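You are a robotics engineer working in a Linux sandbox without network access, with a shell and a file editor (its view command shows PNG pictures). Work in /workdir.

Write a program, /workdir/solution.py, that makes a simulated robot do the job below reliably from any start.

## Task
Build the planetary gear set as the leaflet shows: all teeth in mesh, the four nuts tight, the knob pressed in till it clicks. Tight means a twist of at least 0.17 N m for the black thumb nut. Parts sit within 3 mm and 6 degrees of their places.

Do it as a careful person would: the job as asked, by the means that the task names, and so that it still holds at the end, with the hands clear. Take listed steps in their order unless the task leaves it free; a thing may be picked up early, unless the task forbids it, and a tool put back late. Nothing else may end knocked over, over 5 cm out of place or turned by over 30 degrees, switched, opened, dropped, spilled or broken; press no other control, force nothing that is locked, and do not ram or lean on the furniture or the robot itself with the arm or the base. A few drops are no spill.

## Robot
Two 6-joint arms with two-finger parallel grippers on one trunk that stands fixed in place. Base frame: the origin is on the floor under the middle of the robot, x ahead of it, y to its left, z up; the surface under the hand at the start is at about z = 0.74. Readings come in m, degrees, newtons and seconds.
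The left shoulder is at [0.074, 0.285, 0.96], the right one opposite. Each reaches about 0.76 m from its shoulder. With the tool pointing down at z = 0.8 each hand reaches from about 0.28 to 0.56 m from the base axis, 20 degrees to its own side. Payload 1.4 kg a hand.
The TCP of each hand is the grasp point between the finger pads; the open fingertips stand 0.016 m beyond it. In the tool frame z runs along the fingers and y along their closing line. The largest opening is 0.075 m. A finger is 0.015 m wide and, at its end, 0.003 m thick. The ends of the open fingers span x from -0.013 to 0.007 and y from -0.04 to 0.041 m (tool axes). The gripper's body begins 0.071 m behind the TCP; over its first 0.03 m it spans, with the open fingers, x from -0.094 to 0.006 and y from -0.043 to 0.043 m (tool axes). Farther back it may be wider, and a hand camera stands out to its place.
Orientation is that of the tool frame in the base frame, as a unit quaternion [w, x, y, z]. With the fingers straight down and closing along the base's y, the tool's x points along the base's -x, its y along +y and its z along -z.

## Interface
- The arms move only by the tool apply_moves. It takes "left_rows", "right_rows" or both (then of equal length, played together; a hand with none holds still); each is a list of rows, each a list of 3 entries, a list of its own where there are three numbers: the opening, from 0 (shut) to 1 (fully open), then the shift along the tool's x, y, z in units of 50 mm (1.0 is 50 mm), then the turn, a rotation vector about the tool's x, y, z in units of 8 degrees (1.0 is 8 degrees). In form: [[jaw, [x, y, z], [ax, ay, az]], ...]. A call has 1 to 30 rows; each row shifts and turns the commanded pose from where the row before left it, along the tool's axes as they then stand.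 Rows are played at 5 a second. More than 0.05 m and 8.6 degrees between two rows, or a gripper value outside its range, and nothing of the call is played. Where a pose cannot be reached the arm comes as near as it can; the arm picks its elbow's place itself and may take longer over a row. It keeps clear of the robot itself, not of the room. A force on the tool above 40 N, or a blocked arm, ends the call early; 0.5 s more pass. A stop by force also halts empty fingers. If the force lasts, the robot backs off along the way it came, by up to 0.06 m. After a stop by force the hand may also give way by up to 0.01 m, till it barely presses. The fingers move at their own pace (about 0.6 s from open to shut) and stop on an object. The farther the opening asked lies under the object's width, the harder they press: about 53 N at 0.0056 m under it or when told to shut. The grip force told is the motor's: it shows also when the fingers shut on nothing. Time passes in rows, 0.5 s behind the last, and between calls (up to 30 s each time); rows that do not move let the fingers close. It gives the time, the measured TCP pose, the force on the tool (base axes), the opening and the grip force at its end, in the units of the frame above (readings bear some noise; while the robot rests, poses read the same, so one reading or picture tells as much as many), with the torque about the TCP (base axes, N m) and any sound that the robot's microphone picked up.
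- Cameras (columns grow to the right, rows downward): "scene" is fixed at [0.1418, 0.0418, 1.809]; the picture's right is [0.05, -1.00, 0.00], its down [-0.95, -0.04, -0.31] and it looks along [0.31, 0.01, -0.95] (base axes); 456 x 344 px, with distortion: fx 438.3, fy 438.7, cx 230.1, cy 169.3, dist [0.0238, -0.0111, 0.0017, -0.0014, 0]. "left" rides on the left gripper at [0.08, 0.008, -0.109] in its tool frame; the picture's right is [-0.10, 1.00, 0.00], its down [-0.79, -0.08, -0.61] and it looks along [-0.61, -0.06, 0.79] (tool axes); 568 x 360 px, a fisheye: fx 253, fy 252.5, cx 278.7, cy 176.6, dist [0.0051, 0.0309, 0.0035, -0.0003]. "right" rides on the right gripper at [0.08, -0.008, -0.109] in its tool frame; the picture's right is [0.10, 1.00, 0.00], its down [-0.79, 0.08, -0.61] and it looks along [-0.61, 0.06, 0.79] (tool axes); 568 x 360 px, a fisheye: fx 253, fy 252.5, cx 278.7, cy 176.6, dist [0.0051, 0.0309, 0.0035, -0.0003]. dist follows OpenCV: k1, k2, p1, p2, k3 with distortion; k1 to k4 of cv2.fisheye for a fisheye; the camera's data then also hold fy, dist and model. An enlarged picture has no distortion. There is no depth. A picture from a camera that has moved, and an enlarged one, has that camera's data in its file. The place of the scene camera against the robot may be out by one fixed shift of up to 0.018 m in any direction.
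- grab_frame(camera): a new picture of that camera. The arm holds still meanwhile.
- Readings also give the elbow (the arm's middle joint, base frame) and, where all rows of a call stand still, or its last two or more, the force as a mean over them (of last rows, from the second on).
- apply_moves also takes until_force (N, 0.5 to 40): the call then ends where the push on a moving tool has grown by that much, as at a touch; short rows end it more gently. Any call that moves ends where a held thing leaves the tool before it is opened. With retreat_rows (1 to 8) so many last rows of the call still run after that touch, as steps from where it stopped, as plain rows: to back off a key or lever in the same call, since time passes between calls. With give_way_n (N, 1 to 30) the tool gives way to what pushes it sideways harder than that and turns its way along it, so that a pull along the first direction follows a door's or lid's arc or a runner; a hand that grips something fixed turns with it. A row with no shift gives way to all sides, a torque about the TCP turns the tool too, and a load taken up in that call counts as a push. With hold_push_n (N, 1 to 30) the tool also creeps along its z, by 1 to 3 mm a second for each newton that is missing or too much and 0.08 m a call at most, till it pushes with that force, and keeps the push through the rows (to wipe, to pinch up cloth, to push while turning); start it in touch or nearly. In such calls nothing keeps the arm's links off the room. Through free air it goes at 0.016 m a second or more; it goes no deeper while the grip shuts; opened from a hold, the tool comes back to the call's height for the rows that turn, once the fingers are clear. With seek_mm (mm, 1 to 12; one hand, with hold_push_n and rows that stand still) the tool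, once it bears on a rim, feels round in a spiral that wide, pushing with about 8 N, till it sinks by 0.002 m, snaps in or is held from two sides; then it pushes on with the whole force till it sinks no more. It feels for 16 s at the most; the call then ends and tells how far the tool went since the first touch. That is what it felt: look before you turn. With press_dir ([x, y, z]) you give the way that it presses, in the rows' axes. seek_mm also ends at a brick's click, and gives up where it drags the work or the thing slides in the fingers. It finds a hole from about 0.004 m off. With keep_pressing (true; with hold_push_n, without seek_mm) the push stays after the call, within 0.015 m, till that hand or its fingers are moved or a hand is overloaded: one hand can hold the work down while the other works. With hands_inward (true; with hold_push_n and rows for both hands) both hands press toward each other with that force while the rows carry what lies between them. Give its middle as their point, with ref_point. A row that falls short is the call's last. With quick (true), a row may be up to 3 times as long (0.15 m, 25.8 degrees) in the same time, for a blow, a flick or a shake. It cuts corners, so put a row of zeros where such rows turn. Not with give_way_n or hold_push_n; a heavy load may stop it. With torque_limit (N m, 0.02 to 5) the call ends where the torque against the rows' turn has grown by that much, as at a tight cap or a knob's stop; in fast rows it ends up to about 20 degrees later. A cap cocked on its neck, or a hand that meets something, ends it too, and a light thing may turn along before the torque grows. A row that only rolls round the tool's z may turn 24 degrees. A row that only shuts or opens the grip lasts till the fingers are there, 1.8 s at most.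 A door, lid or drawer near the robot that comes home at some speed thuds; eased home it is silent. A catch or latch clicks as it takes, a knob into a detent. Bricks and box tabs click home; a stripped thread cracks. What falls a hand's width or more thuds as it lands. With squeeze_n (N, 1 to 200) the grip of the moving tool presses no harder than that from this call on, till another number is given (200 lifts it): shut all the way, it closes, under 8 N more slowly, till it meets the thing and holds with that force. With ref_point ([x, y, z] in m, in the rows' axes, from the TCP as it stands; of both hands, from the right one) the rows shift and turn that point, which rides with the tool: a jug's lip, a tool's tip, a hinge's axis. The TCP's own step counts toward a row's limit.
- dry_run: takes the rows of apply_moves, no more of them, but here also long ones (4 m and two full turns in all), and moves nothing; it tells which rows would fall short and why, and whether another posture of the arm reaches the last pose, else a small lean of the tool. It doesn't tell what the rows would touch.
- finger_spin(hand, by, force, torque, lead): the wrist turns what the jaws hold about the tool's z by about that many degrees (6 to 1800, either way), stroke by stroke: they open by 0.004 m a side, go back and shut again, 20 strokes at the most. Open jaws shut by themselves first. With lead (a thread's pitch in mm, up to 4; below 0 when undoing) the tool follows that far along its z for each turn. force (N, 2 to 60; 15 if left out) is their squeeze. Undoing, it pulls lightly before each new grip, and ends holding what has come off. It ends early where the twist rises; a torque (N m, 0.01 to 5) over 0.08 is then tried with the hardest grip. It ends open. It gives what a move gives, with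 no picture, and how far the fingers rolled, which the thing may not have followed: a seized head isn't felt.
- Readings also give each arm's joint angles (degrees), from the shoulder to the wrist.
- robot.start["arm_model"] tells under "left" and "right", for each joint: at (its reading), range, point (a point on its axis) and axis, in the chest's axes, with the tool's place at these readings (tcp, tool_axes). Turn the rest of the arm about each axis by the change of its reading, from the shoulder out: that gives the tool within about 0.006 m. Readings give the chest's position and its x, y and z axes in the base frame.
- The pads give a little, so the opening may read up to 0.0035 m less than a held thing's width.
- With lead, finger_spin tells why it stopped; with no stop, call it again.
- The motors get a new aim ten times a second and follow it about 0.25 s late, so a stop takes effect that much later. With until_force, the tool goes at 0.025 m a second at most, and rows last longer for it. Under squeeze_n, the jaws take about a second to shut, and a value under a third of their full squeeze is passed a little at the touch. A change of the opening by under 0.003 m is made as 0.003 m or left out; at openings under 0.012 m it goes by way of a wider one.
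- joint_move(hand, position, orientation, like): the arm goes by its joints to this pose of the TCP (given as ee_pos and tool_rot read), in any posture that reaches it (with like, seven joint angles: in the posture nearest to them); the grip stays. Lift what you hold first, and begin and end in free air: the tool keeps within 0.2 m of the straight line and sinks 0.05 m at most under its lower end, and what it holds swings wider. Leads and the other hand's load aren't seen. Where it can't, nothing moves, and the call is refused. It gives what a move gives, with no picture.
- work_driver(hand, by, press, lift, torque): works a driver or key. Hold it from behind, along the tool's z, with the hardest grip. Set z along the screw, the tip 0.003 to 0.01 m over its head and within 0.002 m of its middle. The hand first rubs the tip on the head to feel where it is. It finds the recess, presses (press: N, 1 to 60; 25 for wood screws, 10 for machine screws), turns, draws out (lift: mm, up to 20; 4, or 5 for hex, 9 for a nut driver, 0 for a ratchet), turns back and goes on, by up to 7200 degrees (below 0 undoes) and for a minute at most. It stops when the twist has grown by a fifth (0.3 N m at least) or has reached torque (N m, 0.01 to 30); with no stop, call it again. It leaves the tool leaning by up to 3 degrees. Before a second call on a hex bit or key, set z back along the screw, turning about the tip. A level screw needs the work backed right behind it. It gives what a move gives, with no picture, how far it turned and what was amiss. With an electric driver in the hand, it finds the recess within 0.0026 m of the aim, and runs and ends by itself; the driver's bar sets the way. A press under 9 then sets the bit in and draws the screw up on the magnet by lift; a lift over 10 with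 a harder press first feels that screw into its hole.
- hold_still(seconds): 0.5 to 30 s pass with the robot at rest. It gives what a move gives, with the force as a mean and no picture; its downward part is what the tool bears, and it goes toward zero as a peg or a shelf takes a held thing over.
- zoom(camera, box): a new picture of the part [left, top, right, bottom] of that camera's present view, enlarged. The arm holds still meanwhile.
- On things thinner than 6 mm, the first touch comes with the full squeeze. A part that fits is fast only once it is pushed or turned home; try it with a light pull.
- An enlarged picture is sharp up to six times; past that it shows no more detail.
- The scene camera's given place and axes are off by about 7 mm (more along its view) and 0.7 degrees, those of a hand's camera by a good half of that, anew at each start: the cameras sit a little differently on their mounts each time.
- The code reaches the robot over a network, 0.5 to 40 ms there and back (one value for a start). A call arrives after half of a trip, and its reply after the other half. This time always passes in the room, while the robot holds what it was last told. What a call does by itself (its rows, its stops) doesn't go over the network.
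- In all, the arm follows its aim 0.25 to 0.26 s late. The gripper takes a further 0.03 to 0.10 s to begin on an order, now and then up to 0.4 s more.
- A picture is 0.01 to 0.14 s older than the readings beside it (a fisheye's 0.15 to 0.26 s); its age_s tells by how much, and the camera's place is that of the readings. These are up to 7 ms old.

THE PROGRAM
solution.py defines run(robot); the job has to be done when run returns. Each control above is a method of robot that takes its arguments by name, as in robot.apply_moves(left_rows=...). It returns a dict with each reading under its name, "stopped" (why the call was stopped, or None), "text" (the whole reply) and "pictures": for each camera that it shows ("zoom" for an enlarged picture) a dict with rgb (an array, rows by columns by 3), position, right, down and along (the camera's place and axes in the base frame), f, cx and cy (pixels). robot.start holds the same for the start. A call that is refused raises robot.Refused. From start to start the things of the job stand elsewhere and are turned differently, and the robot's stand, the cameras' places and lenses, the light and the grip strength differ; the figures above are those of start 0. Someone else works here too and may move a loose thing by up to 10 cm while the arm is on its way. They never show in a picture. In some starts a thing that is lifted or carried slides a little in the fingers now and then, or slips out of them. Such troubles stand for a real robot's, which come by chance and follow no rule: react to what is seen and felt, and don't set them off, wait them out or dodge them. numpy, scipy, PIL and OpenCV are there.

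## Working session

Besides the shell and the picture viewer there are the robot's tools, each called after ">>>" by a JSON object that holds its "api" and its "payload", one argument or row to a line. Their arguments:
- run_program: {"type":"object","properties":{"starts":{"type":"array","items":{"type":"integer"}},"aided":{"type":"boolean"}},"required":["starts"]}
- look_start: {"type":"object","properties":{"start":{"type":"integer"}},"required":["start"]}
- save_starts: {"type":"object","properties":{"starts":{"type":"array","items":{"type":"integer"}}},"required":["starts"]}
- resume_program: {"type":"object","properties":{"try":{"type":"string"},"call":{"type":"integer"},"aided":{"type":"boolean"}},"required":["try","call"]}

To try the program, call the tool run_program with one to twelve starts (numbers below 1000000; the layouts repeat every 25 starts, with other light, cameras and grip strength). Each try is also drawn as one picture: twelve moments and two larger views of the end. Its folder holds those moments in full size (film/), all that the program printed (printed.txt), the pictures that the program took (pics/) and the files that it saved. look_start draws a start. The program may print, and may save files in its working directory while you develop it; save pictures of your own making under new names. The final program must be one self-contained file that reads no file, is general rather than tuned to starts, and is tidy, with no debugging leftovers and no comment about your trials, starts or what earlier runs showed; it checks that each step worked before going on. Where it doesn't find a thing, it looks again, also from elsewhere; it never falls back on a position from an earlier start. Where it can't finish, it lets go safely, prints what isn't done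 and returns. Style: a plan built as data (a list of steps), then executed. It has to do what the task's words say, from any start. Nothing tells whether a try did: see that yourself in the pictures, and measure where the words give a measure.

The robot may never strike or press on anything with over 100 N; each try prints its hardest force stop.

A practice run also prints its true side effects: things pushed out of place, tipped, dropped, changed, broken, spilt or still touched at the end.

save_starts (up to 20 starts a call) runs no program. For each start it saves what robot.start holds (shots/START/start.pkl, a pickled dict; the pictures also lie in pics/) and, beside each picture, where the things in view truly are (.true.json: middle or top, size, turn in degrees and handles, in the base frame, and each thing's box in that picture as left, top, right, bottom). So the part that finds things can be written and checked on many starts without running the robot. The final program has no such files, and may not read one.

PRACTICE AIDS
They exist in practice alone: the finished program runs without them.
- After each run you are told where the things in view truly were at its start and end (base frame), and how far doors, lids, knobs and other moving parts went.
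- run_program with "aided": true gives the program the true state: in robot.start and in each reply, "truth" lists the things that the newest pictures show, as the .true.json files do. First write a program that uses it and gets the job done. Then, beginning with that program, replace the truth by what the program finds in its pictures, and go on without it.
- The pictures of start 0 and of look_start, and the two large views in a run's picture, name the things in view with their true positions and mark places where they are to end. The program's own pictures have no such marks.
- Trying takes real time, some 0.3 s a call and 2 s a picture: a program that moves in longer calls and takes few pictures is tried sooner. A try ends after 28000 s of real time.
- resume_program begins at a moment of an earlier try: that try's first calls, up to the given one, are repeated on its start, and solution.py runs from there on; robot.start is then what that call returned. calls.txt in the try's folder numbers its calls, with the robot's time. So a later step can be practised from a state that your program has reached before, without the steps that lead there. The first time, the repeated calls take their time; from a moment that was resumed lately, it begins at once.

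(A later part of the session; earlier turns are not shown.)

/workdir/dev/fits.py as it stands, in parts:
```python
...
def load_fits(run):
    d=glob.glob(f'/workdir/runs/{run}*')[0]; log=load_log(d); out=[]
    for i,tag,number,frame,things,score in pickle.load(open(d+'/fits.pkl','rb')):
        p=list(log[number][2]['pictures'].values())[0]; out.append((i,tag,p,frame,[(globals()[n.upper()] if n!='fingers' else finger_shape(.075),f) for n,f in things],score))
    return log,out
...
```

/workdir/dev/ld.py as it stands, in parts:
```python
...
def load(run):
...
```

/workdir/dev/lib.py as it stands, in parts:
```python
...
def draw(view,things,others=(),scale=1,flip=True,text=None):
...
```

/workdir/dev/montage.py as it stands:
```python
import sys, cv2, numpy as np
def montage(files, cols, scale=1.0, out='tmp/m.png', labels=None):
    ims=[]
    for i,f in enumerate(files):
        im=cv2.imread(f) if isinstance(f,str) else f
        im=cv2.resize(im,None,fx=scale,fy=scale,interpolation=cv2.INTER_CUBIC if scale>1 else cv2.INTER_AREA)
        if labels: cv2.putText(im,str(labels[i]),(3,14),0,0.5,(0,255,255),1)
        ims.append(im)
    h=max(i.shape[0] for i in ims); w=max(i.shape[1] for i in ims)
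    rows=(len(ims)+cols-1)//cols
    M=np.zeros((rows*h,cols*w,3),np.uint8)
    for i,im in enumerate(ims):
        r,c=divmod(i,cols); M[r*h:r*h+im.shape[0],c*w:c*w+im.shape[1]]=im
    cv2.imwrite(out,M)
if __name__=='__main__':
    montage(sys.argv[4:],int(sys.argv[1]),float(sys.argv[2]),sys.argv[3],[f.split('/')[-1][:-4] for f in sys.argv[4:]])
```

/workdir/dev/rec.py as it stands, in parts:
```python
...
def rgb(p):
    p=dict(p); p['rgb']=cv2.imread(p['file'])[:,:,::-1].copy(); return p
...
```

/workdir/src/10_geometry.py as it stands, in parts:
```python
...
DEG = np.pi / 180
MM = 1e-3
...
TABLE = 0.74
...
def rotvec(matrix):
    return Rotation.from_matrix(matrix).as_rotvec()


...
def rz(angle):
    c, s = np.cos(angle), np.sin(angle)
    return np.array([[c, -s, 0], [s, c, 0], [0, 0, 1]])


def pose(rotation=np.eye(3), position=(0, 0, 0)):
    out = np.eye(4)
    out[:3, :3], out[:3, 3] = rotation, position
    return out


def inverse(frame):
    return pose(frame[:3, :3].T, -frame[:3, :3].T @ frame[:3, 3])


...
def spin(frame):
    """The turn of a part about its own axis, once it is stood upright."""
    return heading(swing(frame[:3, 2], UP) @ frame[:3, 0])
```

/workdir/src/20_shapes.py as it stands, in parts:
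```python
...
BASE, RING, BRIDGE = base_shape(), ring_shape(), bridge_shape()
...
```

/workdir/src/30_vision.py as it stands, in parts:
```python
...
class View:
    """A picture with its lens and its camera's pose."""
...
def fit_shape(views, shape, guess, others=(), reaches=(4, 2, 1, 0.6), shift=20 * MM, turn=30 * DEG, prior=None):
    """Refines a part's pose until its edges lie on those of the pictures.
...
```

```bash
cd /workdir; cat src/60_moves.py src/65_grasps.py src/90_run.py exp/e4.py dev/build.py dev/harness.py dev/fits.py dev/calls.py dev/rec.py
```

```text
# ---------------------------------------------------------------- getting about

def travel(arm, target, relief, rest=2):
    """Takes the hand and what it holds to a pose, as low as is clear. True if nothing stopped it."""
    cloud = hand_skin(arm.width, arm.opening)[::3]
    if arm.held:
        cloud = np.vstack([cloud, carry(arm.held.frame, arm.held.shape.points)])

    def raised(frame, lift):
        return arm.tool_at(arm.solve(shifted(frame, UP * lift)))

    def lift_for(frame):
        lift = 0.0
        while lift < 0.15 and (room := relief.room(carry(raised(frame, lift), cloud), 14 * MM)) < 14 * MM:
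            lift += min(16 * MM - room, 0.03)
        return lift

    if not arm.in_step:
        arm.glide(raised(arm.goal, lift_for(arm.goal) + 5 * MM), pace=0.012)
        arm.get_in_step()
    start, first, last = arm.goal, arm.aim, arm.solve(target)
    target = arm.tool_at(last)
    count = int(max(norm(target[:3, 3] - start[:3, 3]) / 0.025, np.abs(last - first).max() / (7 * DEG))) + 1
    frames = [pose(arm.tool_at(first + (last - first) * share)[:3, :3], blend(start, target, share)[:3, 3])
              for share in np.linspace(0, 1, count + 1)]
    lifts = maximum_filter1d([lift_for(frame) for frame in frames], 5, mode="nearest")
    way = [raised(frame, lift) for frame, lift in zip(frames, lifts)]
    commands = arm.line(way[0], 0.02) * (2 if lifts[0] > 0 else 0)
    commands = commands[:len(commands) // 2] + commands[-1:]
    commands += [command for frame in way[1:] for command in arm.line(frame, 0.04)]
    if lifts[-1] > 0:
        commands += arm.line(way[-1], 0.02) + arm.line(target, 0.015)
    if not arm.play(commands, rest):
        return False
    arm.learn_sag()
    return True


def viewpoint(arm, point, spot, bench, aside=0.0, lean=0.0):
    """A clear pose from which the camera sees a point at about that spot of the tool's frame, or None."""
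    cloud, relief, options = hand_skin(FULL_OPENING)[::3], bench.relief(), []
    radial = heading(point - SHOULDERS[arm.side])
    for back, turn, tip in product((0, 0.025, 0.05, 0.09), np.array([0, -20, 20, -45, 45, -70, 70]) * DEG, np.arange(-20, 50, 10) * DEG):
        cost = back / 0.03 + abs(turn) / (35 * DEG) + abs(tip - lean) / (30 * DEG)
        if options and cost > min(options)[0]:
            continue
        tool = aimed(point, radial + aside + turn, tip) @ pose(position=-np.array(spot) - UP * back)
        cost += arm.strain(tool)
        if cost < np.inf and relief.room(carry(tool, cloud), 10 * MM) > 10 * MM and bench.furniture.shows(carry(tool, arm.mount[:3, 3]), point):
            options.append((cost, len(options), tool))
    return min(options)[2] if options else None


# ---------------------------------------------------------------- choosing a grip

@dataclass(frozen=True)
class Hold:
    """Where the pads take a part: points between them and the width in mm, the turn between such grips, and the force."""
    centres: tuple
    width: float
    every: float = 15
    squeeze: float = 200


HOLDS = {STUD: Hold(((0, 0, 30),), 8), RING: Hold(((0, 58.7, 12), (0, -58.7, 12)), 14.5),
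         BRIDGE: Hold(((36, 0, 7), (-36, 0, 7)), 22, 90), PLANET: Hold(((0, 0, 20.5),), 22), SUN: Hold(((0, 0, 20.5),), 22),
         BUSHING: Hold(((0, 0, 19), (0, 0, 14)), 12.3), NUT: Hold(((0, 0, 10.5),), 23.5), KNOB: Hold(((0, 0, 49),), 33.5)}
ELBOW_ROOM = ((0.0, 8 * MM, 4 * MM), (0.5, 6 * MM, 2 * MM), (1.5, 3.5 * MM, 1 * MM))


@dataclass(eq=False)
class Purpose:
    """Why a part is taken: the poses it may be put in, each with a cost, and whether they cover all its turns alike."""
    name: str
    cost: float
    targets: list
    lift: float = 0.03
    most_lean: float = 90
    any_turn: bool = True


@dataclass
class Grasp:
    """The tool in a part's frame, with the point between the pads, and how wide to open for it."""
    arm: Arm
    grip: np.ndarray
    centre: np.ndarray
    opening: float
    purpose: Purpose


def free_opening(relief, tool, width, floor=TABLE):
    """A cost, and the widest opening with which the hand is clear in this pose."""
    for cost, gap, margin in ELBOW_ROOM:
        opening = min(width + 2 * gap, FULL_OPENING)
        cloud = carry(tool, hand_skin(opening))
        if relief.room(cloud, margin) > 0.8 * MM and cloud[:, 2].min() > floor + 0.8 * MM:
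            return cost, opening
    return np.inf, width


def pose_cost(arm, tool, lift):
    """How awkward it is to come down into a pose from that much higher."""
    if tool[2, 2] > -np.cos(63 * DEG) or (strain := arm.strain(tool)) == np.inf:
        return np.inf
    return (strain + arm.strain(shifted(tool, UP * lift))) / 2


def best_placing(arm, grip, width, purpose, relief):
    """The cheapest of the target poses of a held part, as (cost, target, opening to let go with)."""
    best = np.inf, None, width
    costs = [extra + pose_cost(arm, target @ grip, purpose.lift) for extra, target in purpose.targets]
    for index in np.argsort(costs):
        if costs[index] >= best[0]:
            break
        target = purpose.targets[index][1]
        cost, opening = free_opening(relief, target @ grip, width)
        if costs[index] + cost < best[0] and relief.room(carry(target @ grip, hand_skin(width)), 1 * MM) > 0.5 * MM:
            best = costs[index] + cost, target, opening
    return best


def choose_grasp(arms, thing, purposes, bench, without):
    """The cheapest way to take a part for one of the purposes, or None."""
    hold, crowded, cleared = HOLDS[thing.shape], bench.relief(), bench.relief(without)
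    width, floor, options = hold.width * MM, thing.bottom, []
    level = heading(thing.frame[2, :2]) if hold.every < 90 and tilt(thing.frame) > 2 * DEG else 0.0
    for arm, centre, turn, lean in product(arms, hold.centres, np.arange(0, 360, hold.every), np.arange(-90, 91, 7.5)):
        grip = pose(rz(level + turn * DEG)) @ aimed(np.array(centre) * MM, 0, lean * DEG)
        if (cost := pose_cost(arm, thing.frame @ grip, 0.035)) < np.inf:
            options.append((cost + abs(lean) / 25 + 3 * abs((thing.frame @ grip)[2, 1]), arm, centre, lean, grip))
    placings, best, least = {}, None, np.inf
    for first_cost, arm, centre, lean, centred in sorted(options, key=lambda option: option[0]):
        for depth in (6.5, 5, 3.5, 2):
            grip = centred @ pose(position=[1 * MM, 0, (depth - 16) * MM])
            tool, cost = thing.frame @ grip, first_cost + 0.25 * (6.5 - depth)
            if cost >= least:
                break
            tightness, opening = free_opening(crowded, tool, width, floor)
            cost += tightness + 1.5 * (not bench.furniture.shows(carry(shifted(tool, UP * 0.03), arm.mount[:3, 3]), thing.middle))
            if cost >= least or cleared.room(carry(tool, hand_skin(width, (width + opening) / 2)), 1 * MM) < 0.5 * MM:
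                continue
            for purpose in purposes:
                if cost + purpose.cost < least and abs(lean) <= purpose.most_lean:
                    key = purpose, arm, centre, lean, depth, purpose.any_turn or heading(grip[:3, 1])
                    if key not in placings:
                        placings[key] = purpose.cost + best_placing(arm, grip, width, purpose, cleared)[0]
                    if cost + placings[key] < least:
                        best, least = Grasp(arm, grip, np.array(centre) * MM, opening, purpose), cost + placings[key]
    return best


def run(robot):
    pass
RESUME = None
def experiment(robot):
    if RESUME: b = restore(*RESUME)
    else:
        b = Builder(robot); b.prepare(); checkpoint(b)
    for step in PLAN:
        if step not in b.bench.built:
            note("STEP", PLAN.index(step), step.shape.name)
            b.fit_part(step); checkpoint(b)
"""build.py final | build.py dev [experiment.py];  lines ending in #dev are left out of the final program"""
import glob,sys
text=''.join(open(f).read() for f in sorted(glob.glob('/workdir/src/*.py')))
if sys.argv[1]!='final':
    for f in sys.argv[2:]: text+='\n\n'+open(f).read()
    text+=open('/workdir/dev/harness.py').read()
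else: text=''.join(l for l in text.splitlines(True) if not l.rstrip().endswith('#dev'))
compile(text,'solution.py','exec')
open('/workdir/solution.py','w').write(text.rstrip()+'\n')


# ======== dev harness (not part of the final program)
import pickle as _pickle, time as _time, traceback as _tb, os as _os, glob as _glob, gzip as _gzip
np.set_printoptions(precision=4, suppress=True, linewidth=190)
_REC = [None]


def note(*words):
    def show(w):
        if isinstance(w, (float, np.floating)): return f"{w:.2f}"
        if isinstance(w, np.ndarray): return "[" + " ".join(f"{x:.1f}" for x in w.ravel()) + "]"
        return str(w)
    with open("notes.txt", "a") as f: f.write(f"{len(_REC[0].log) - 1} " + " ".join(map(show, words)) + "\n")


def keep(tag, view, things, score=0.0):
    """Remembers a fit so that it can be drawn or redone offline."""
    _REC[0].fits.append((len(_REC[0].log) - 1, tag, view.number, view.frame, [(s.name, f) for s, f in things], score))


def gap6(d): return np.array(d) / np.repeat([MM, DEG], 3)


class _Saver(_pickle.Pickler):
    def persistent_id(self, o):
        if isinstance(o, Shape): return "shape", o.name
        if isinstance(o, Step): return "step", PLAN.index(o)
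        if isinstance(o, Recorder): return "robot", 0
        if isinstance(o, type) and globals().get(o.__name__) is o: return "class", o.__name__


class _Loader(_pickle.Unpickler):
    def persistent_load(self, pid):
        kind, key = pid
        return {"shape": lambda: globals()[key.upper()], "step": lambda: PLAN[key], "robot": lambda: _REC[0], "class": lambda: globals()[key]}[kind]()


def checkpoint(builder):
    for r in (builder.bench.furniture, builder.bench.unknown): r.grown = {}
    with _gzip.open(f"state_{len(_REC[0].log) - 1}.pkl", "wb", 1) as f: _Saver(f).dump(builder)
    note("CHECKPOINT", len(builder.bench.built), "built")


def restore(run, call):
    with _gzip.open(f"/workdir/runs/{run}/state_{call}.pkl", "rb") as f: return _Loader(f).load()


class Recorder:
    def __init__(self, robot):
        self._robot, self.start, self.Refused, self.fits, self.pictures = robot, robot.start, robot.Refused, [], 0
        self.log = [("start", {}, self._strip(robot.start))]

    def _strip(self, r):
        r = dict(r)
        r["pictures"] = {c: {k: v for k, v in p.items() if k != "rgb"} for c, p in r.get("pictures", {}).items()}
        return r

    def __getattr__(self, name):
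        def call(**kw):
            r = getattr(self._robot, name)(**kw)
            for p in r.get("pictures", {}).values(): p["number"] = len(self.log)
            self.log.append((name, kw, self._strip(r)))
            return r
        return call


_main = globals().get("experiment") or run


def run(robot):
    rec = _REC[0] = Recorder(robot)
    t0, c0 = _time.time(), _time.process_time()
    try:
        _main(rec)
    except BaseException:
        print(_tb.format_exc()[-1500:])
    finally:
        _pickle.dump(rec.log, open("log.pkl", "wb")); _pickle.dump(rec.fits, open("fits.pkl", "wb"))
        print("calls", len(rec.log), "wall", round(_time.time() - t0), "cpu", round(_time.process_time() - c0))
"""fits.py run first last [tag] [cols] : montage of the kept fits"""
from rec import *
def load_fits(run):
    d=glob.glob(f'/workdir/runs/{run}*')[0]; log=load_log(d); out=[]
    for i,tag,number,frame,things,score in pickle.load(open(d+'/fits.pkl','rb')):
        p=list(log[number][2]['pictures'].values())[0]; out.append((i,tag,p,frame,[(globals()[n.upper()] if n!='fingers' else finger_shape(.075),f) for n,f in things],score))
    return log,out
if __name__=='__main__':
    log,F=load_fits(sys.argv[1]); ims=[]; tag=sys.argv[4] if len(sys.argv)>4 else ''
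    for i,t,p,frame,things,score in F:
        if int(sys.argv[2])<=i<=int(sys.argv[3]) and (tag in ('','all') or t in tag.split(',')): ims.append(draw(View(rgb(p),frame),things,text=f'{i} {t} {score:.2f}'))
    cols=int(sys.argv[5]) if len(sys.argv)>5 else min(len(ims),4 if len(ims)>6 else 3); montage(ims,cols,min(1,1800/568/cols),'/workdir/tmp/m.png')
"""calls.py run first last : one line per call"""
from rec import *
log=pickle.load(open(glob.glob(f'/workdir/runs/{sys.argv[1]}*')[0]+'/log.pkl','rb')); k=0
for i,(n,kw,r) in enumerate(log):
    k+=len(r['pictures'])>0 and i>0
    if not int(sys.argv[2])<=i<=int(sys.argv[3]): continue
    s=kw.get('hand') or kw.get('camera') or ('left' if 'left_rows' in kw else 'right')
    if r['pictures'] or s+'_ee_pos' not in r: print(i,n,s,'pic',k); continue
    T=read_pose(r,s); opt={a:b for a,b in kw.items() if a not in('left_rows','right_rows','hand','position','orientation','like')}
    extra=[l for l in r['text'].split('\n') if not l.startswith(('t:','left_','right_','chest','truth')) and 'joints allow' not in l]
    print(i,n[:5],s[0],len(kw.get(s+'_rows',[])),f"t{r['t']:.0f}",(T[:3,3]/MM).round(1),'lean',round(np.arccos(-T[2,2])/DEG),'F',r[s+'_contact_force'],'w',r[s+'_grip_width'],r[s+'_finger_force'],opt or '',' '.join(extra)[:200])
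from lib import *
def load_log(run):
    """log entries (name, kw, reply) with rgb put back into the pictures"""
    log=pickle.load(open(run+'/log.pkl','rb'))
    fs=sorted(f for f in glob.glob(run+'/pics/*.png') if not os.path.basename(f).startswith('000_'))
    fs.sort(key=lambda f:int(os.path.basename(f).split('_')[0])); k=0
    for name,kw,r in log[1:]:
        for c,p in r['pictures'].items():
            p['file']=fs[k]; k+=1
    return log
def rgb(p):
    p=dict(p); p['rgb']=cv2.imread(p['file'])[:,:,::-1].copy(); return p
def read_pose(r,side):
    w,x,y,z=r[side+'_tool_rot']; return pose(Rotation.from_quat([x,y,z,w]).as_matrix(),r[side+'_ee_pos'])
def commands(log,side):
    C=read_pose(log[0][2],side); out=[]
    for name,kw,r in log[1:]:
        if name=='apply_moves' and side+'_rows' in kw:
            for j,p,t in kw[side+'_rows']: C=C@pose(rot(np.array(t)*8*DEG),np.array(p)*0.05)
            out.append((kw[side+'_rows'],joint_angles(side,C),joint_angles(side,read_pose(r,side)),r))
    return out
```

```bash
cd /workdir; cat src/70_builder.py
```

```text
# ---------------------------------------------------------------- the plan

@dataclass(frozen=True, eq=False)
class Step:
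    """One part of the leaflet: its spot on the base, the heights in mm of its underside when it is home and
    where it meets something on the way down, and what is done to it then."""
    shape: Shape
    spot: np.ndarray
    seat: float
    gates: tuple
    finish: str = "rest"


CENTRE = np.zeros(3)
PLAN = [Step(RING, CENTRE, PLATE, (PLATE + 3,)),
        *(Step(BUSHING, stud, PLATE, (STUD_TOP,)) for stud in STUDS),
        *(Step(PLANET, stud, PLATE, (STUD_TOP, PLATE + 26, PLATE + 16)) for stud in STUDS),
        Step(SUN, CENTRE, PLATE, (PLATE + 12,)),
        Step(BRIDGE, CENTRE, PLATE + 26, (STUD_TOP,)),
        *(Step(NUT, stud, PLATE + 36, (STUD_TOP,), "screw") for stud in STUDS),
        Step(KNOB, CENTRE, PLATE + 14, (PLATE + 36, PLATE + 24), "press")]


# ---------------------------------------------------------------- the work

AXES = np.r_[np.eye(3), -np.eye(3)]
SPARE_SPOTS = [(0.3, 0.19), (0.32, 0.25), (0.26, 0.17), (0.3, 0.47)]
NUDGES = [(0, 0, 0), (1.5, 0, 5), (-1.5, 0, -5), (0, 1.5, 10), (0, -1.5, -10), (3, 0, 15), (-3, 0, 0)]
WORK_SPOT = np.array([0.31, 0.0, TABLE])
SURVEY = {"left": [(0.39, 0.2, 0), (0.47, 0.22, 18), (0.47, 0.44, 18), (0.39, 0.48, 0)],
          "right": [(0.39, -0.08, 0), (0.47, -0.12, 18), (0.47, -0.32, 18), (0.39, -0.33, 0)]}


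class Trouble(Exception):
    """A step did not work out; it is worth another try."""


class Builder:
    def __init__(self, robot):
        self.robot, self.bench = robot, Bench()
        self.arms = [Arm(robot, side) for side in SHOULDERS]
        self.sightings, self.stand = [], 0

    # ---- moving

    def park(self, arm):
        rest = aimed([0.27, 0.4 * arm.sign, 0.96])
        if norm(arm.tool[:3, 3] - rest[:3, 3]) > 0.04:
            travel(arm, rest, self.bench.relief(), 0)

    def go(self, arm, target, without=None):
        """Travels to a pose, with the other hand out of the way."""
        if target is None:
            raise Trouble("no pose within reach")
        for other in self.arms:
            if other is not arm:
                self.park(other)
        if not travel(arm, target, self.bench.relief(without)):
            raise Trouble("the arm was stopped on its way")

    def nearer_arm(self, point):
        return min(self.arms, key=lambda arm: norm(point - SHOULDERS[arm.side]))

    def overlook(self, arm, x, y, lean):
        """A wide picture from high above the table."""
        arm.opening = FULL_OPENING
        self.go(arm, aimed([x, y, 0.93], heading(np.array([x, y, 0]) - SHOULDERS[arm.side]) / 2, lean * DEG))
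        return arm.glance()

    # ---- the base, and calibration by it

    def check_camera(self, arm):
        for shift in (0.0, 0.05, -0.05):
            view = self.overlook(arm, 0.3 + shift, arm.sign * (0.24 + shift), -5)
            arm.gains = arm.gains * white_balance(view)
            if arm.find_fingers(arm.zoom(carry(arm.tool, [[0, 0.05, 0.016], [0, -0.05, 0.016], [0, 0, -0.03]]), 1.15)):
                return
        raise Trouble("the fingers were not made out")

    def rim_in(self, arm, view):
        votes, middle = Plan(view, TABLE + 0.013, arm.fingers()).rim()
        if votes > 0.21:
            self.bench.base = pose(np.eye(3) if self.bench.base is None else self.bench.base[:3, :3], [*middle[:2], TABLE])
        return votes > 0.21

    def find_base(self):
        spots = [(0.43, 0.14, 10), (0.43, -0.05, 10), (0.34, 0.1, 0), (0.34, -0.1, 0), (0.47, 0.28, 18), (0.47, -0.2, 18)]
        for spot in spots:
            arm = self.nearer_arm(np.array(spot))
            if self.rim_in(arm, self.overlook(arm, *spot)):
                return
        raise Trouble("the base was not found")

    def base_view(self, arm):
        return arm.zoom(carry(self.bench.base, np.c_[circle(0.1, 8), np.full(8, 0.02)]), 1.0)

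    def sight_base(self, arm, level=True, riders=()):
        """Measures the base, with all that is on it, from where the hand is. Returns the picture, or None if that failed."""
        bench, view, others = self.bench, self.base_view(arm), arm.in_view()
        if view is None:
            return None
        model = BASE.carrying([(step.shape, frame) for step, frame in bench.built.items()] + list(riders))
        guess = pose(rz(spin(bench.base)), [*bench.base[:2, 3], TABLE]) if level else bench.base
        options = dict(shift=np.array([20, 20, 1 if level else 20]) * MM, turn=np.array([0.25, 0.25, 5] if level else [4, 4, 4]) * DEG)
        fit = fit_shape([view], model, guess, others, (3, 2, 1.3, 0.8), **options)
        if fit.score < 0.68 or not level:
            starts = [shifted(guess, offset) for offset in [np.zeros(3), *np.c_[circle(0.014, 4), np.zeros(4)]]]
            rough = max((fit_shape([view], model, start, others, (14, 9, 5, 3), **options) for start in starts), key=Fit.merit)
            rough = fit_spins([view], model, rough.frame, others, reaches=(2.4, 1.5), **options)
            fit = max(fit, fit_shape([view], model, rough.frame, others, (1.5, 1, 0.8), **options), key=Fit.merit)
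        keep("base", view, [(BASE, fit.frame)] + [(a, fit.frame @ b) for a, b in model.riders], fit.score)  #dev
        note("  base", fit.score, gap6(difference(fit.frame, guess)))  #dev
        if fit.score < 0.52:
            return None
        bench.base = fit.frame @ pose(rz(-np.round(wrap(spin(fit.frame) - spin(guess)) / BASE.period) * BASE.period))
        return view

    def calibrate_arm(self, arm, looks, distance):
        """Sights the base from several sides and solves for the arm's and the camera's errors."""
        arm.opening, count = FULL_OPENING, 0
        for aside, lean in looks:
            target = viewpoint(arm, self.bench.base[:3, 3] + UP * 0.015, (0.025, 0, distance), self.bench, aside * DEG * arm.sign, lean * DEG)
            if target is None:
                continue
            self.go(arm, target)
            if view := self.sight_base(arm, False) or self.rim_in(arm, arm.glance()) and self.sight_base(arm, False):
                seen = inverse(view.frame) @ self.bench.base
                self.sightings.append((arm, view.angles, seen, self.stand))
                misses = calibrate(self.arms, self.sightings)
                self.bench.base = arm.tool_at(view.angles) @ arm.mount @ seen
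                count += 1
        if count < 2:
            raise Trouble("the base could not be measured")
        return misses

    def pull_base(self):
        """Draws the base by its nearest stud toward where both hands reach it from above."""
        def measure(arm, thing):
            if not self.sight_base(arm):
                raise Trouble("the base is not where it was")
            thing.frame = bench.base @ pose(position=spot)

        bench, way = self.bench, (WORK_SPOT - self.bench.base[:3, 3]) * [1, 1, 0]
        spot = max(STUDS, key=lambda stud: way @ bench.base[:3, :3] @ stud)
        stud, end = Thing(STUD, bench.base @ pose(position=spot)), WORK_SPOT + 0.032 * unit(way)
        purpose = Purpose("pull", 0, [(0, pose(stud.frame[:3, :3], end))], 0.05, 45, False)
        grasp = choose_grasp(self.arms, stud, [purpose], bench, BASE)
        if grasp is None:
            raise Trouble("the base is out of reach")
        arm = grasp.arm
        self.take_hold(stud, grasp, measure)
        start, way = arm.tool, (end - stud.frame[:3, 3]) * [1, 1, 0]
        for offset in (way * [0.85, 0, 0], way):
            target = shifted(start, offset)
            if not arm.glide(target, pace=0.012, push=4.5 * unit((target - arm.goal)[:3, 3]), rest=1):
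                break
        bench.base = shifted(bench.base, (arm.tool - start)[:3, 3] * [1, 1, 0])
        self.stand += 1
        self.let_go(arm, grasp.opening, 0.05)

    def prepare(self):
        """Gets to know the cameras, the arms and the table, and brings the base within easy reach."""
        for arm in self.arms:
            self.park(arm)
        for arm in self.arms:
            self.check_camera(arm)
        self.find_base()
        first = self.nearer_arm(self.bench.base[:3, 3])
        for arm in sorted(self.arms, key=lambda arm: arm is not first):
            self.calibrate_arm(arm, [(0, 10), (-35, 25), (35, 0)], 0.15)
        self.survey()
        for _ in range(3):
            if norm((self.bench.base[:3, 3] - WORK_SPOT)[:2]) < 0.04:
                break
            self.pull_base()
            self.calibrate_arm(self.arms[0], [(0, 0), (-50, 20)], 0.12)
            note("pulled", self.bench.base[:3, 3] / MM, spin(self.bench.base) / DEG)  #dev
        self.calibrate_arm(self.arms[0], [(0, 35), (50, 10), (20, -20)], 0.12)
        misses = self.calibrate_arm(self.arms[1], [(0, 0), (-50, 20), (0, 35), (50, 10), (20, -20)], 0.12)
        note("calibrated", gap6(np.sqrt((misses ** 2).mean(0))))  #dev
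        self.bench.loose = []
        self.survey()

    # ---- finding parts

    def wanted(self):
        return [step.shape for step in PLAN if step not in self.bench.built]

    def survey(self):
        views = [(self.overlook(arm, *spot), arm.fingers()) for arm in self.arms for spot in SURVEY[arm.side]]
        if not self.bench.surveyed:
            self.bench.note_furniture(views)
        self.bench.note_parts(views, self.wanted())

    def measure(self, arm, thing):
        """Fits a loose part in an enlarged picture from where the hand is. True if it is there."""
        shape, others = thing.shape, self.bench.assembly() + arm.in_view()
        for _ in range(2):
            view = arm.zoom(thing.middle + AXES * (shape.size / 2 + (5 if thing.measured else 16) * MM), 1.0)
            if view is None:
                return False
            fits = [fit_shape([view], shape, thing.frame, others, (5, 3, 2, 1, 0.6), 6 * MM, 5 * DEG)] if thing.measured else []
            for upright in (True, False):
                if not fits or max(fits, key=Fit.merit).score < 0.58 or (shape is BUSHING and not thing.measured):
                    fits += recognise(view, shape, thing.middle, TABLE + 3 * MM, others, upright)
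            fit = max(fits, key=Fit.merit, default=Fit(thing.frame))
            keep(shape.name, view, [(shape, fit.frame)], fit.score)  #dev
            note("  seen", shape.name, fit.score, "tilt", tilt(fit.frame) / DEG, carry(fit.frame, shape.middle) / MM, "moved", (carry(fit.frame, shape.middle) - thing.middle) / MM)  #dev
            if fit.score < 0.48:
                return False
            moved = norm(carry(fit.frame, shape.middle) - thing.middle)
            thing.frame, thing.measured = fit.frame, True
            if tilt(fit.frame) < (5 if shape is BUSHING else 2.5) * DEG:
                thing.frame = turned(fit.frame, swing(fit.frame[:3, 2], UP), thing.middle)
            if moved < 0.014:
                break
        return True

    def examine(self, thing):
        """Takes a close look at a loose part. If it is not there, forgets it and notes what is around instead."""
        bench, arm, views = self.bench, self.nearer_arm(thing.middle), []
        spot = (0.02, 0, 0.11) if thing.shape.size > 0.08 else (0, 0, 0.07)
        for aside in (0, 40 * DEG * arm.sign):
            arm.opening = FULL_OPENING
            if (target := viewpoint(arm, thing.middle, spot, bench, aside)) is not None:
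                self.go(arm, target)
                if self.measure(arm, thing):
                    bench.loose = [other for other in bench.loose if other is thing or norm((other.middle - thing.middle)[:2]) > 9 * MM]
                    return True
                views.append((arm.glance(), arm.fingers()))
        bench.loose.remove(thing)
        bench.empty_spots.append((thing.shape, thing.middle))
        bench.note_parts(views, [thing.shape] * self.wanted().count(thing.shape))
        return False

    def find(self, shape):
        """A measured loose part of this kind."""
        for _ in range(5):
            if not self.bench.parts(shape):
                self.survey()
            for thing in sorted(self.bench.parts(shape), key=lambda thing: (thing.failures, thing.middle[0] - 0.1 * thing.votes))[:1]:
                if self.examine(thing):
                    return thing
        raise Trouble(f"no {shape.name} was found")

    # ---- taking and letting go

    def take_hold(self, thing, grasp, measure):
        """Closes the fingers on a part, after a last look from just above it."""
        arm, hold = grasp.arm, HOLDS[thing.shape]
        lift = max(0.02, 10 * MM - self.bench.relief().room(carry(thing.frame @ grasp.grip, hand_skin(hold.width * MM)), 3 * MM))
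        arm.opening = grasp.opening
        self.go(arm, shifted(thing.frame @ grasp.grip, UP * lift))
        measure(arm, thing)
        tool = thing.frame @ grasp.grip
        arm.glide(shifted(tool, UP * lift * 0.7), tool, pace=0.009, rest=1)
        note("  down", gap6(difference(tool, arm.tool)))  #dev
        arm.settle(tool, UP * 0.01, 0.9 * MM, 3)
        in_hand = inverse(arm.tool) @ thing.frame
        arm.set_opening(0, squeeze_n=hold.squeeze)
        note("  grip", gap6(difference(tool, arm.tool)), "width", arm.width / MM)  #dev
        if abs(arm.width / MM - hold.width + 0.5) > 2.5:
            self.let_go(arm, grasp.opening, lift)
            raise Trouble(f"the {thing.shape.name} was not gripped")
        arm.held = Thing(thing.shape, shifted(in_hand, [0, -carry(in_hand, grasp.centre)[1], 0]))

    def let_go(self, arm, opening, lift):
        arm.relax()
        arm.set_opening(opening, 2)
        arm.held = None
        arm.glide(shifted(arm.goal, UP * lift), pace=0.01)

    def still_there(self, arm, thing):
        before = thing.frame
        if not self.measure(arm, thing) or np.abs(difference(thing.frame, before, thing.shape.middle) / np.repeat([8 * MM, 8 * DEG], 3)).max() > 1:
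            raise Trouble(f"the {thing.shape.name} is not where it was")

    def sight_held(self, arm):
        """Measures how the part sits in the fingers."""
        shape, guess = arm.held.shape, arm.tool @ arm.held.frame
        if abs(arm.width / MM - HOLDS[shape].width) > 3.5:
            raise Trouble(f"the {shape.name} has left the fingers")
        view, others = arm.zoom(carry(guess, shape.points), 1.4), self.bench.assembly() + [arm.fingers()]
        guess = view.frame @ inverse(arm.mount) @ arm.held.frame
        fit = fit_shape([view], shape, guess, others, (3, 2, 1, 0.6), 2 * MM, 3 * DEG)
        if fit.score < 0.55:
            starts = [turned(guess, rot(arm.tool[:3, 1] * angle * DEG), carry(arm.tool, UP * 0.01)) for angle in (-24, -12, 0, 12, 24)]
            fit = max([fit] + [fit_spins([view], shape, start, others, reaches=(7, 5, 3, 2, 1, 0.6), shift=6 * MM) for start in starts], key=Fit.merit)
        keep("held", view, [(shape, fit.frame)], fit.score)  #dev
        note("  held", fit.score, gap6(np.kron(np.eye(2), arm.tool[:3, :3].T) @ difference(fit.frame, guess, shape.middle)))  #dev
        if fit.score > 0.4:
            arm.held.frame = arm.mount @ inverse(view.frame) @ fit.frame

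    def spare_places(self, thing):
        """Where a part can be set down on the bare table for a better grip: standing, or as it lies."""
        relief, shape, standing, lying = self.bench.relief(thing), thing.shape, [], []
        for (x, y), arm in product(SPARE_SPOTS, self.arms):
            point = np.array([x, y * arm.sign, TABLE])
            if relief.room(point[None], round(shape.radius + 0.03, 2)) > -MM and self.nearer_arm(thing.middle) is arm:
                for turn in np.arange(0, 360, 20) * DEG:
                    standing.append((0, pose(rz(turn), point)))
                    frame = resting(shape, shifted(turned(thing.frame, rz(turn), thing.middle), point - thing.middle), TABLE)
                    lying.append((2 * frame[:3, 2] @ unit(point - SHOULDERS[arm.side] * [1, 1, 0] - UP * TABLE), frame))
        return [Purpose("stand", 4, standing), Purpose("lay", 10, lying, any_turn=False)]

    def put_down(self, arm, purpose):
        """Sets the held part on the table."""
        shape, width = arm.held.shape, HOLDS[arm.held.shape].width * MM
        for lift in (0.03, 0.012):
            _, target, opening = best_placing(arm, inverse(arm.held.frame), width, purpose, self.bench.relief())
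            self.go(arm, None if target is None else shifted(target, UP * lift) @ inverse(arm.held.frame))
            self.sight_held(arm)
        arm.glide(shifted(target, -UP * 1.5 * MM) @ inverse(arm.held.frame), pace=0.005, rest=1)
        thing = Thing(shape, resting(shape, arm.tool @ arm.held.frame, TABLE), measured=True)
        self.let_go(arm, opening, 0.03)
        self.bench.loose.append(thing)
        return thing

    def fetch(self, step):
        """Takes a part for this step, setting it down for a new grip where need be. Returns the arm that has it."""
        thing = self.find(step.shape)
        for _ in range(4):
            purposes, thing.failures = [self.fitting(step)] + self.spare_places(thing), thing.failures + 1
            if thing.shape is BUSHING and thing.frame[:3, 2] @ (unit(thing.middle - SHOULDERS[self.nearer_arm(thing.middle).side])) > 0:
                thing.frame = thing.frame @ pose(rx(np.pi), 2 * BUSHING.middle)
            grasp = choose_grasp(self.arms, thing, purposes, self.bench, thing)
            if grasp is None:
                break
            arm = grasp.arm
            note(" grasp", arm.side, grasp.purpose.name, "lean", np.arccos(-(thing.frame @ grasp.grip)[2, 2]) / DEG, "in part", np.arccos(-grasp.grip[2, 2]) / DEG, "open", grasp.opening / MM)  #dev
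            self.take_hold(thing, grasp, self.still_there)
            self.bench.loose.remove(thing)
            arm.glide(shifted(arm.goal, UP * 0.025), pace=0.008)
            if grasp.purpose is purposes[0]:
                return arm
            thing = self.put_down(arm, grasp.purpose)
            if not self.examine(thing):
                break
        raise Trouble(f"there is no good grip on the {step.shape.name}")

    # ---- fitting parts

    def meshing_turn(self, step):
        """The turn on the base at which a gear's teeth fall into the gaps of those that are there."""
        built = [(other.shape, frame) for other, frame in self.bench.built.items()]
        if step.shape is PLANET:
            ring, way = built[0][1], heading(step.spot)
            return way + 3 * wrap(spin(ring) - way, RING.period) + ring[:3, 3] @ flat(way + np.pi / 2) / (18 * MM)
        turns = np.array([2 * heading(frame[:3, 3]) - spin(frame) for shape, frame in built if shape is PLANET]) + SUN.period / 2
        return np.angle(np.exp(12j * turns).sum()) / 12

    def fitting(self, step):
        """The poses in which a step's part is home."""
        if step.shape in (PLANET, SUN):
            turns = self.meshing_turn(step) + np.arange(12) * step.shape.period
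        else:
            turns = np.arange(45, 405, 90 if step.shape is BRIDGE else 15) * DEG
        seats = [(0, self.bench.base @ pose(rz(turn), step.spot + UP * step.seat * MM)) for turn in turns]
        return Purpose("fit", 0, seats, (step.gates[0] - step.seat + 8) * MM, 0 if step.finish == "screw" else 90, step.shape is not BRIDGE)

    def line_up(self, arm, step):
        """Brings the held part just above its first gate, by sight. Returns its pose when home, and the opening to let go with."""
        purpose, width = self.fitting(step), HOLDS[step.shape].width * MM
        _, seat, opening = best_placing(arm, inverse(arm.held.frame), width, purpose, self.bench.relief())
        if seat is None:
            raise Trouble(f"the {step.shape.name} sits badly in the fingers")
        place, above = inverse(self.bench.base) @ seat, pose(position=UP * (purpose.lift - 4 * MM))
        self.go(arm, shifted(seat @ above, UP * 2 * MM) @ inverse(arm.held.frame))
        for attempt in range(5):
            if attempt == 0:
                self.sight_held(arm)
            if not self.sight_base(arm):
                raise Trouble("the base is not where it was")
            seat = self.bench.base @ place
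            if step.shape not in (PLANET, SUN, BRIDGE):
                seat = seat @ pose(rz(spin(inverse(seat) @ arm.tool @ arm.held.frame)))
            miss = difference(seat @ above, arm.tool @ arm.held.frame)
            note(" miss", gap6(miss))  #dev
            if norm(miss[:2]) < (0.7 + 0.15 * attempt) * MM and norm(miss[3:]) < (1 + 0.25 * attempt) * DEG:
                break
            target = seat @ above @ inverse(arm.held.frame)
            if np.abs(miss / np.repeat([4 * MM, 2.5 * DEG], 3)).max() > 1:
                arm.glide(target, pace=0.004, rest=1)
            arm.settle(target, arm.held.frame[:3, 3], 0.4 * MM, 2)
        return seat, opening

    def lower(self, arm, step, seat):
        """Lets the held part down gate by gate, feeling for the way in where it stops. True once it is down."""
        def height():
            return (arm.tool @ arm.held.frame - seat)[2, 3]

        def at(level, nudge=(0, 0, 0)):
            offset = rz(heading(arm.tool[:3, 0])) @ [nudge[0] * MM, nudge[1] * MM, level]
            return shifted(seat @ pose(rz(nudge[2] * DEG * (step.shape in (PLANET, SUN)))), offset) @ inverse(arm.held.frame)

        last = {"rest": step.seat, "screw": step.gates[0] - 1.5, "press": step.gates[-1] - 3}[step.finish]
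        for level in sorted({(max(gate - 7, last) - step.seat) * MM for gate in (*step.gates, 0)}, reverse=True):
            arm.glide(at(level - 1 * MM), pace=0.004, rest=1)
            note(" lower", level / MM, "at", height() / MM, gap6(difference(arm.tool @ arm.held.frame, seat))[[0, 1, 3, 4, 5]], arm.reply[f"{arm.side}_contact_force"])  #dev
            for nudge in NUDGES:
                if (stuck := height()) < level + 2 * MM:
                    break
                if any(nudge):
                    arm.play(arm.line(at(stuck + 2.5 * MM), 0.004) + arm.line(at(stuck + 2.5 * MM, nudge), 0.002), 1)
                arm.glide(at(stuck - 2 * MM, nudge), pace=0.002, push=(0, 0, -4), rest=1)
                note("  nudge", nudge, "at", height() / MM, gap6(difference(arm.tool @ arm.held.frame, seat))[[0, 1, 3, 4, 5]])  #dev
                if height() < stuck - 2.5 * MM:
                    arm.glide(at(level - 1 * MM), pace=0.004, rest=1)
            if height() > level + 2 * MM:
                return False
        return True

    def inspect(self, arm, step, frame):
        """Looks how a part that was let go sits on the base, and notes how the gears stand. Returns its frame there, if it is seen."""
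        bench = self.bench
        if not (wide := self.sight_base(arm, riders=[(step.shape, frame)])):
            return None
        guess, others = bench.base @ frame, bench.assembly() + [arm.fingers()]
        view, play = arm.zoom(carry(guess, step.shape.points), 1.6), 1.5 if step.shape is RING else 0.4
        starts = [shifted(guess, UP * rise * MM) for rise in np.arange(0, step.gates[0] - step.seat + 3, 4)]
        options = dict(shift=np.array([play, play, 10]) * MM, turn=np.array([2, 2, 20]) * DEG)
        fit = max((fit_shape([view], step.shape, start, others, (3, 2, 1), **options) for start in starts), key=Fit.merit)
        fit = fit_spins([view], step.shape, fit.frame, others, reaches=(2, 1, 0.6), **options) if step.shape in (RING, PLANET, SUN, NUT, KNOB) else fit
        keep("placed", view, [(step.shape, fit.frame)], fit.score)  #dev
        note(" placed", fit.score, gap6(difference(inverse(bench.base) @ fit.frame, frame)))  #dev
        if step.shape is PLANET:
            for other in [other for other in bench.built if other.shape in (RING, PLANET)]:
                around = bench.assembly(other) + [(step.shape, fit.frame), arm.fingers()]
                gear = fit_spins([wide], other.shape, bench.base @ bench.built[other], around, reaches=(2, 1, 0.7), shift=0.7 * MM, turn=np.array([0.3, 0.3, 20]) * DEG)
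                note("  gear", gear.score, gap6(difference(inverse(bench.base) @ gear.frame, bench.built[other])))  #dev
                if gear.score > 0.4:
                    local = inverse(bench.base) @ gear.frame
                    bench.built[other] = pose(rz(spin(local)), [*local[:2, 3], PLATE * MM] if other.shape is RING else bench.built[other][:3, 3])
        return inverse(bench.base) @ fit.frame if fit.score > 0.45 else None

    def fit_part(self, step):
        arm = self.fetch(step)
        seat, opening = self.line_up(arm, step)
        if not self.lower(arm, step, seat):
            raise Trouble(f"the {step.shape.name} does not go in")
        if step.finish != "rest":
            self.last = arm, seat, opening  #dev
            checkpoint(self)  #dev
            raise KeyboardInterrupt  #dev
        home = pose(rz(spin(inverse(self.bench.base) @ arm.tool @ arm.held.frame)), step.spot + UP * step.seat * MM)
        self.let_go(arm, opening, 0.05)
        arm.set_opening(FULL_OPENING, 3)
        found = self.inspect(arm, step, home)
        if found is None or abs(found[2, 3] - home[2, 3]) > 2 * MM:
            raise Trouble(f"the {step.shape.name} is not home")
        self.bench.built[step] = pose(rz(spin(found)), [*found[:2, 3], home[2, 3]] if step.shape is RING else home[:3, 3])
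```

```bash
cd /workdir; ls runs | tail -5; cat runs/016_start0/notes.txt | tail -60; cat dev/lib.py; cd dev; python - <<'E'
from rec import *
log=pickle.load(open('/workdir/runs/016_start0/log.pkl','rb'))
print([k for k in log[150][2].keys()])
for i in range(140,156):
    if 'truth' in log[i][2]: print(i,log[i][0],log[i][2]['truth']); break
E
```

```text
014_start5
015_start0
015_start2
016_start0
016_start2
109  miss [1.4 6.3 -1.3 -0.8 -0.3 0.0]
113   base 0.63 [-0.4 -0.2 0.6 0.3 -0.2 -0.0]
113  miss [1.1 -2.3 0.8 -0.4 -0.8 -0.0]
116   base 0.68 [0.2 -0.2 0.7 0.2 -0.1 -0.2]
116  miss [-0.2 -0.2 1.2 0.0 -0.5 -0.0]
117  lower 0.00 at 2.48 [-0.3 0.4 -0.1 0.4 -0.0] [0.9, -0.3, 5.5]
118   nudge (0, 0, 0) at 2.26 [-0.7 0.3 0.1 0.4 -0.1]
120   nudge (1.5, 0, 5) at 1.78 [-0.5 0.7 0.1 0.3 -0.1]
125   base 0.54 [-0.1 0.0 1.3 -0.2 0.1 0.3]
126  placed 0.66 [0.3 0.7 0.8 0.2 0.0 10.2]
126 CHECKPOINT 1 built
126 STEP 1 bushing
129   seen bushing 0.79 tilt 0.58 [461.6 -227.3 758.3] moved [-2.5 1.4 0.3]
129  grasp right fit lean nan in part 0.00 open 28.30
131   seen bushing 0.92 tilt 0.93 [461.9 -227.0 756.7] moved [0.4 0.3 -1.6]
132   down [-0.4 0.1 1.2 0.3 0.0 0.1]
133   grip [0.9 0.7 2.3 0.4 -0.3 -0.3] width 11.20
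136   held 0.84 [-2.2 -0.0 -0.9 0.0 0.3 -0.0]
137   base 0.53 [0.1 -1.8 1.8 0.2 0.1 -0.1]
137  miss [-0.2 -4.4 -1.0 0.4 -0.2 -0.0]
141   base 0.53 [-0.3 -0.4 1.8 0.2 0.1 0.2]
141  miss [0.6 0.6 -0.5 0.3 0.1 -0.0]
142  lower 38.00 at 42.51 [0.0 -0.1 -0.2 0.3 -0.2] [0.2, 1.4, 5.5]
143   nudge (0, 0, 0) at 42.76 [0.2 0.0 -0.1 0.3 -0.2]
145   nudge (1.5, 0, 5) at 42.09 [-0.8 -0.9 -0.1 0.4 -0.2]
147   nudge (-1.5, 0, -5) at 29.83 [0.7 1.2 0.1 0.5 -0.3]
149  lower 0.00 at -0.70 [0.9 1.4 0.3 0.3 -0.3] [0.5, -0.3, 0.6]
154   base 0.53 [1.0 0.0 2.5 0.1 0.0 -0.1]
155  placed 0.83 [-0.5 0.4 1.7 -0.5 0.6 3.7]
155 CHECKPOINT 2 built
155 STEP 2 bushing
157   seen bushing 0.83 tilt 0.35 [476.9 -133.7 758.3] moved [-1.9 2.5 0.3]
157  grasp right fit lean 0.00 in part 0.00 open 28.30
159   seen bushing 0.93 tilt 0.53 [477.1 -133.7 758.1] moved [0.2 -0.0 -0.1]
160   down [0.2 1.0 -0.3 0.2 -0.2 0.1]
164   grip [-0.2 0.5 0.7 0.1 -0.3 0.0] width 11.20
167   held 0.92 [-0.4 0.0 0.8 -0.2 0.9 0.1]
168   base 0.69 [0.4 0.3 0.9 0.1 -0.1 80.2]
168  miss [5.4 3.3 -4.5 -0.5 -1.5 -0.0]
172   base 0.67 [-0.7 0.6 1.4 0.1 -0.2 80.1]
172  miss [3.1 5.4 0.5 0.2 -0.0 0.0]
176   base 0.66 [0.0 -0.5 0.9 -0.0 -0.2 70.0]
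176  miss [9.7 7.2 0.8 0.1 -0.1 0.0]
180   base 0.62 [-0.3 -0.3 1.7 -0.0 -0.1 79.9]
180  miss [6.2 3.1 -0.1 0.2 -0.3 0.0]
184   base 0.61 [0.4 0.3 1.1 -0.0 -0.2 79.9]
184  miss [5.6 0.8 -0.6 -0.2 -0.4 -0.0]
188  lower 38.00 at 36.09 [0.8 0.6 0.1 0.1 -0.0] [0.3, 0.6, 0.4]
189  lower 0.00 at -1.43 [0.3 0.1 0.1 0.1 -0.1] [0.6, 1.0, 2.2]
194   base 0.56 [-0.1 0.7 1.1 -0.2 -0.1 59.9]
195  placed 0.54 [-0.2 0.0 0.8 -0.5 -0.3 -3.0]
195 CHECKPOINT 3 built
195 STEP 3 bushing
197   seen bushing 0.81 tilt 0.91 [515.6 -399.9 758.9] moved [-0.4 2.4 0.9]
197  grasp right fit lean 7.50 in part 7.50 open 28.30
199   seen bushing 0.95 tilt 0.85 [514.9 -398.7 758.0] moved [-0.7 1.3 -0.9]
200   down [-0.0 1.1 0.4 0.1 -0.2 0.2]
202   grip [-0.4 -0.2 0.9 -0.3 -0.0 -0.2] width 11.20
205   held 0.95 [-0.3 -0.0 0.3 -0.2 0.1 0.1]
206   base 0.51 [0.5 -0.5 0.2 -0.1 -0.1 89.9]
import glob,sys,os,pickle,json,time
for _f in sorted(glob.glob('/workdir/src/*.py')): exec(compile(open(_f).read(),_f,'exec'))
np.set_printoptions(precision=4,suppress=True,linewidth=170)
sys.path.insert(0,'/workdir/dev')
from montage import montage
def camT(p): return pose(np.array([p['right'],p['down'],p['along']]).T,p['position'])
def ortho(T):
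    u,_,v=np.linalg.svd(T[:3,:3]); return pose(u@v,T[:3,3])
def draw(view,things,others=(),scale=1,flip=True,text=None):
    im=np.clip(view.rgb[:,:,::-1]*1.2,0,255).astype(np.uint8).copy()
    im=cv2.resize(im,None,fx=scale,fy=scale,interpolation=cv2.INTER_CUBIC)
    for k,(shape,frame) in enumerate(things):
        oth=[t for j,t in enumerate(things) if j!=k]+list(others)
        P,o,l,c,b=visible_edges(view,shape,frame,oth,3000)
        for u,s in zip((view.project(carry(frame,P))+0.5)*scale-0.5,c!=b):
            cv2.circle(im,(int(u[0]*16),int(u[1]*16)),12,(0,255,0) if s else (255,255,0),-1,cv2.LINE_AA,4)
    im=im[::-1,::-1].copy() if flip else im
    if text: cv2.putText(im,text,(3,im.shape[0]-8),0,0.55,(0,255,255),1,cv2.LINE_AA)
    return im
def note(*a): pass
def keep(*a): pass
def checkpoint(*a): pass
def gap6(d): return np.array(d)/np.repeat([MM,DEG],3)
['stopped', 'text', 't', 'left_ee_pos', 'left_tool_rot', 'left_contact_force', 'left_torque', 'left_grip_width', 'left_finger_force', 'left_joint angles', 'left_elbow', 'right_ee_pos', 'right_tool_rot', 'right_contact_force', 'right_torque', 'right_grip_width', 'right_finger_force', 'right_joint angles', 'right_elbow', "right joints allow a turn about the tool's z of", 'chest position', 'chest axes', 'pictures']
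```

```bash
cd /workdir/dev; cat > t_base2.py <<'E'
from fits import *
log,F=load_fits('016_start0'); ims=[]
held=None; base0=None
for i,t,p,frame,things,score in F:
    if t=='held': held=things[0]; hf=frame
    if t=='base' and 104<=i<=168:
        v=View(rgb(p),frame)
        if i<160: base0=things
        g=pose(rz(spin(base0[0][1])),[*base0[0][1][:2,3],TABLE])
        riders=[(s,g@inverse(base0[0][1])@f) for s,f in base0[1:]]
        side='right' if 'right_ee_pos' in log[i][2] else 'left'
        oth=riders+([(held[0],frame@inverse(hf)@held[1])] if held and i not in(125,154) else [])
        out=[]
        for zs,ts in ((1,.25),(20,4)):
            f=fit_shape([v],BASE,g,oth,(3,2,1.3,.8),shift=np.array([20,20,zs])*MM,turn=np.array([ts,ts,5])*DEG)
            out.append(f)
        print(i,'comp',round(score,2),(things[0][1][:3,3]/MM).round(1),'base only',[(round(f.score,2),(f.frame[:3,3]/MM).round(1),(rotvec(f.frame[:3,:3]@g[:3,:3].T)/DEG).round(2)) for f in out])
        if i in(116,125,137,141,154,168): ims.append(draw(v,[(BASE,out[0].frame)],oth,text=str(i)))
montage(ims,3,1,'/workdir/tmp/m.png')
E
OMP_NUM_THREADS=1 python t_base2.py
```

```text
109 comp 0.67 [306.7  -8.1 740.9] base only [(0.58, array([306.8,  -8. , 740.5]), array([ 0.12, -0.09, -0.03])), (0.59, array([306.8,  -8. , 740.6]), array([ 0.1 , -0.19, -0.01]))]
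113 comp 0.63 [306.3  -8.2 740.6] base only [(0.53, array([306.2,  -8.3, 740.4]), array([ 0.15, -0.06,  0.  ])), (0.57, array([306.3,  -8.1, 740.5]), array([ 0.79, -0.29,  0.06]))]
116 comp 0.68 [306.5  -8.4 740.7] base only [(0.63, array([306.5,  -8.4, 740.6]), array([ 0.19, -0.14,  0.  ])), (0.62, array([306.5,  -8.3, 740.6]), array([ 0.45, -0.24,  0.04]))]
125 comp 0.54 [306.4  -8.4 741.3] base only [(0.73, array([306.3,  -8.7, 740.3]), array([ 0.3 ,  0.01, -0.23])), (0.76, array([306.3,  -8.5, 740.7]), array([ 0.73,  0.15, -0.24]))]
137 comp 0.53 [306.4 -10.2 741.8] base only [(0.72, array([306.4,  -9.3, 740.5]), array([0.08, 0.18, 0.01])), (0.71, array([306.4,  -9.3, 740.5]), array([0.1 , 0.26, 0.03]))]
141 comp 0.53 [306.1 -10.6 741.8] base only [(0.74, array([306.2,  -9.6, 740.4]), array([ 0.02,  0.19, -0.  ])), (0.75, array([306.1,  -9.6, 740.4]), array([0.  , 0.29, 0.03]))]
154 comp 0.53 [307.2 -10.6 742.5] base only [(0.69, array([307.2,  -9.6, 741.2]), array([ 0.02,  0.01, -0.07])), (0.69, array([307.2,  -9.6, 741.2]), array([ 0.03,  0.04, -0.07]))]
168 comp 0.69 [307.5 -10.3 740.9] base only [(0.83, array([307.4, -10.2, 739.5]), array([ 0.25,  0.43, -0.19])), (0.84, array([307.1, -10. , 739.6]), array([ 0.61,  1.15, -0.15]))]
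```

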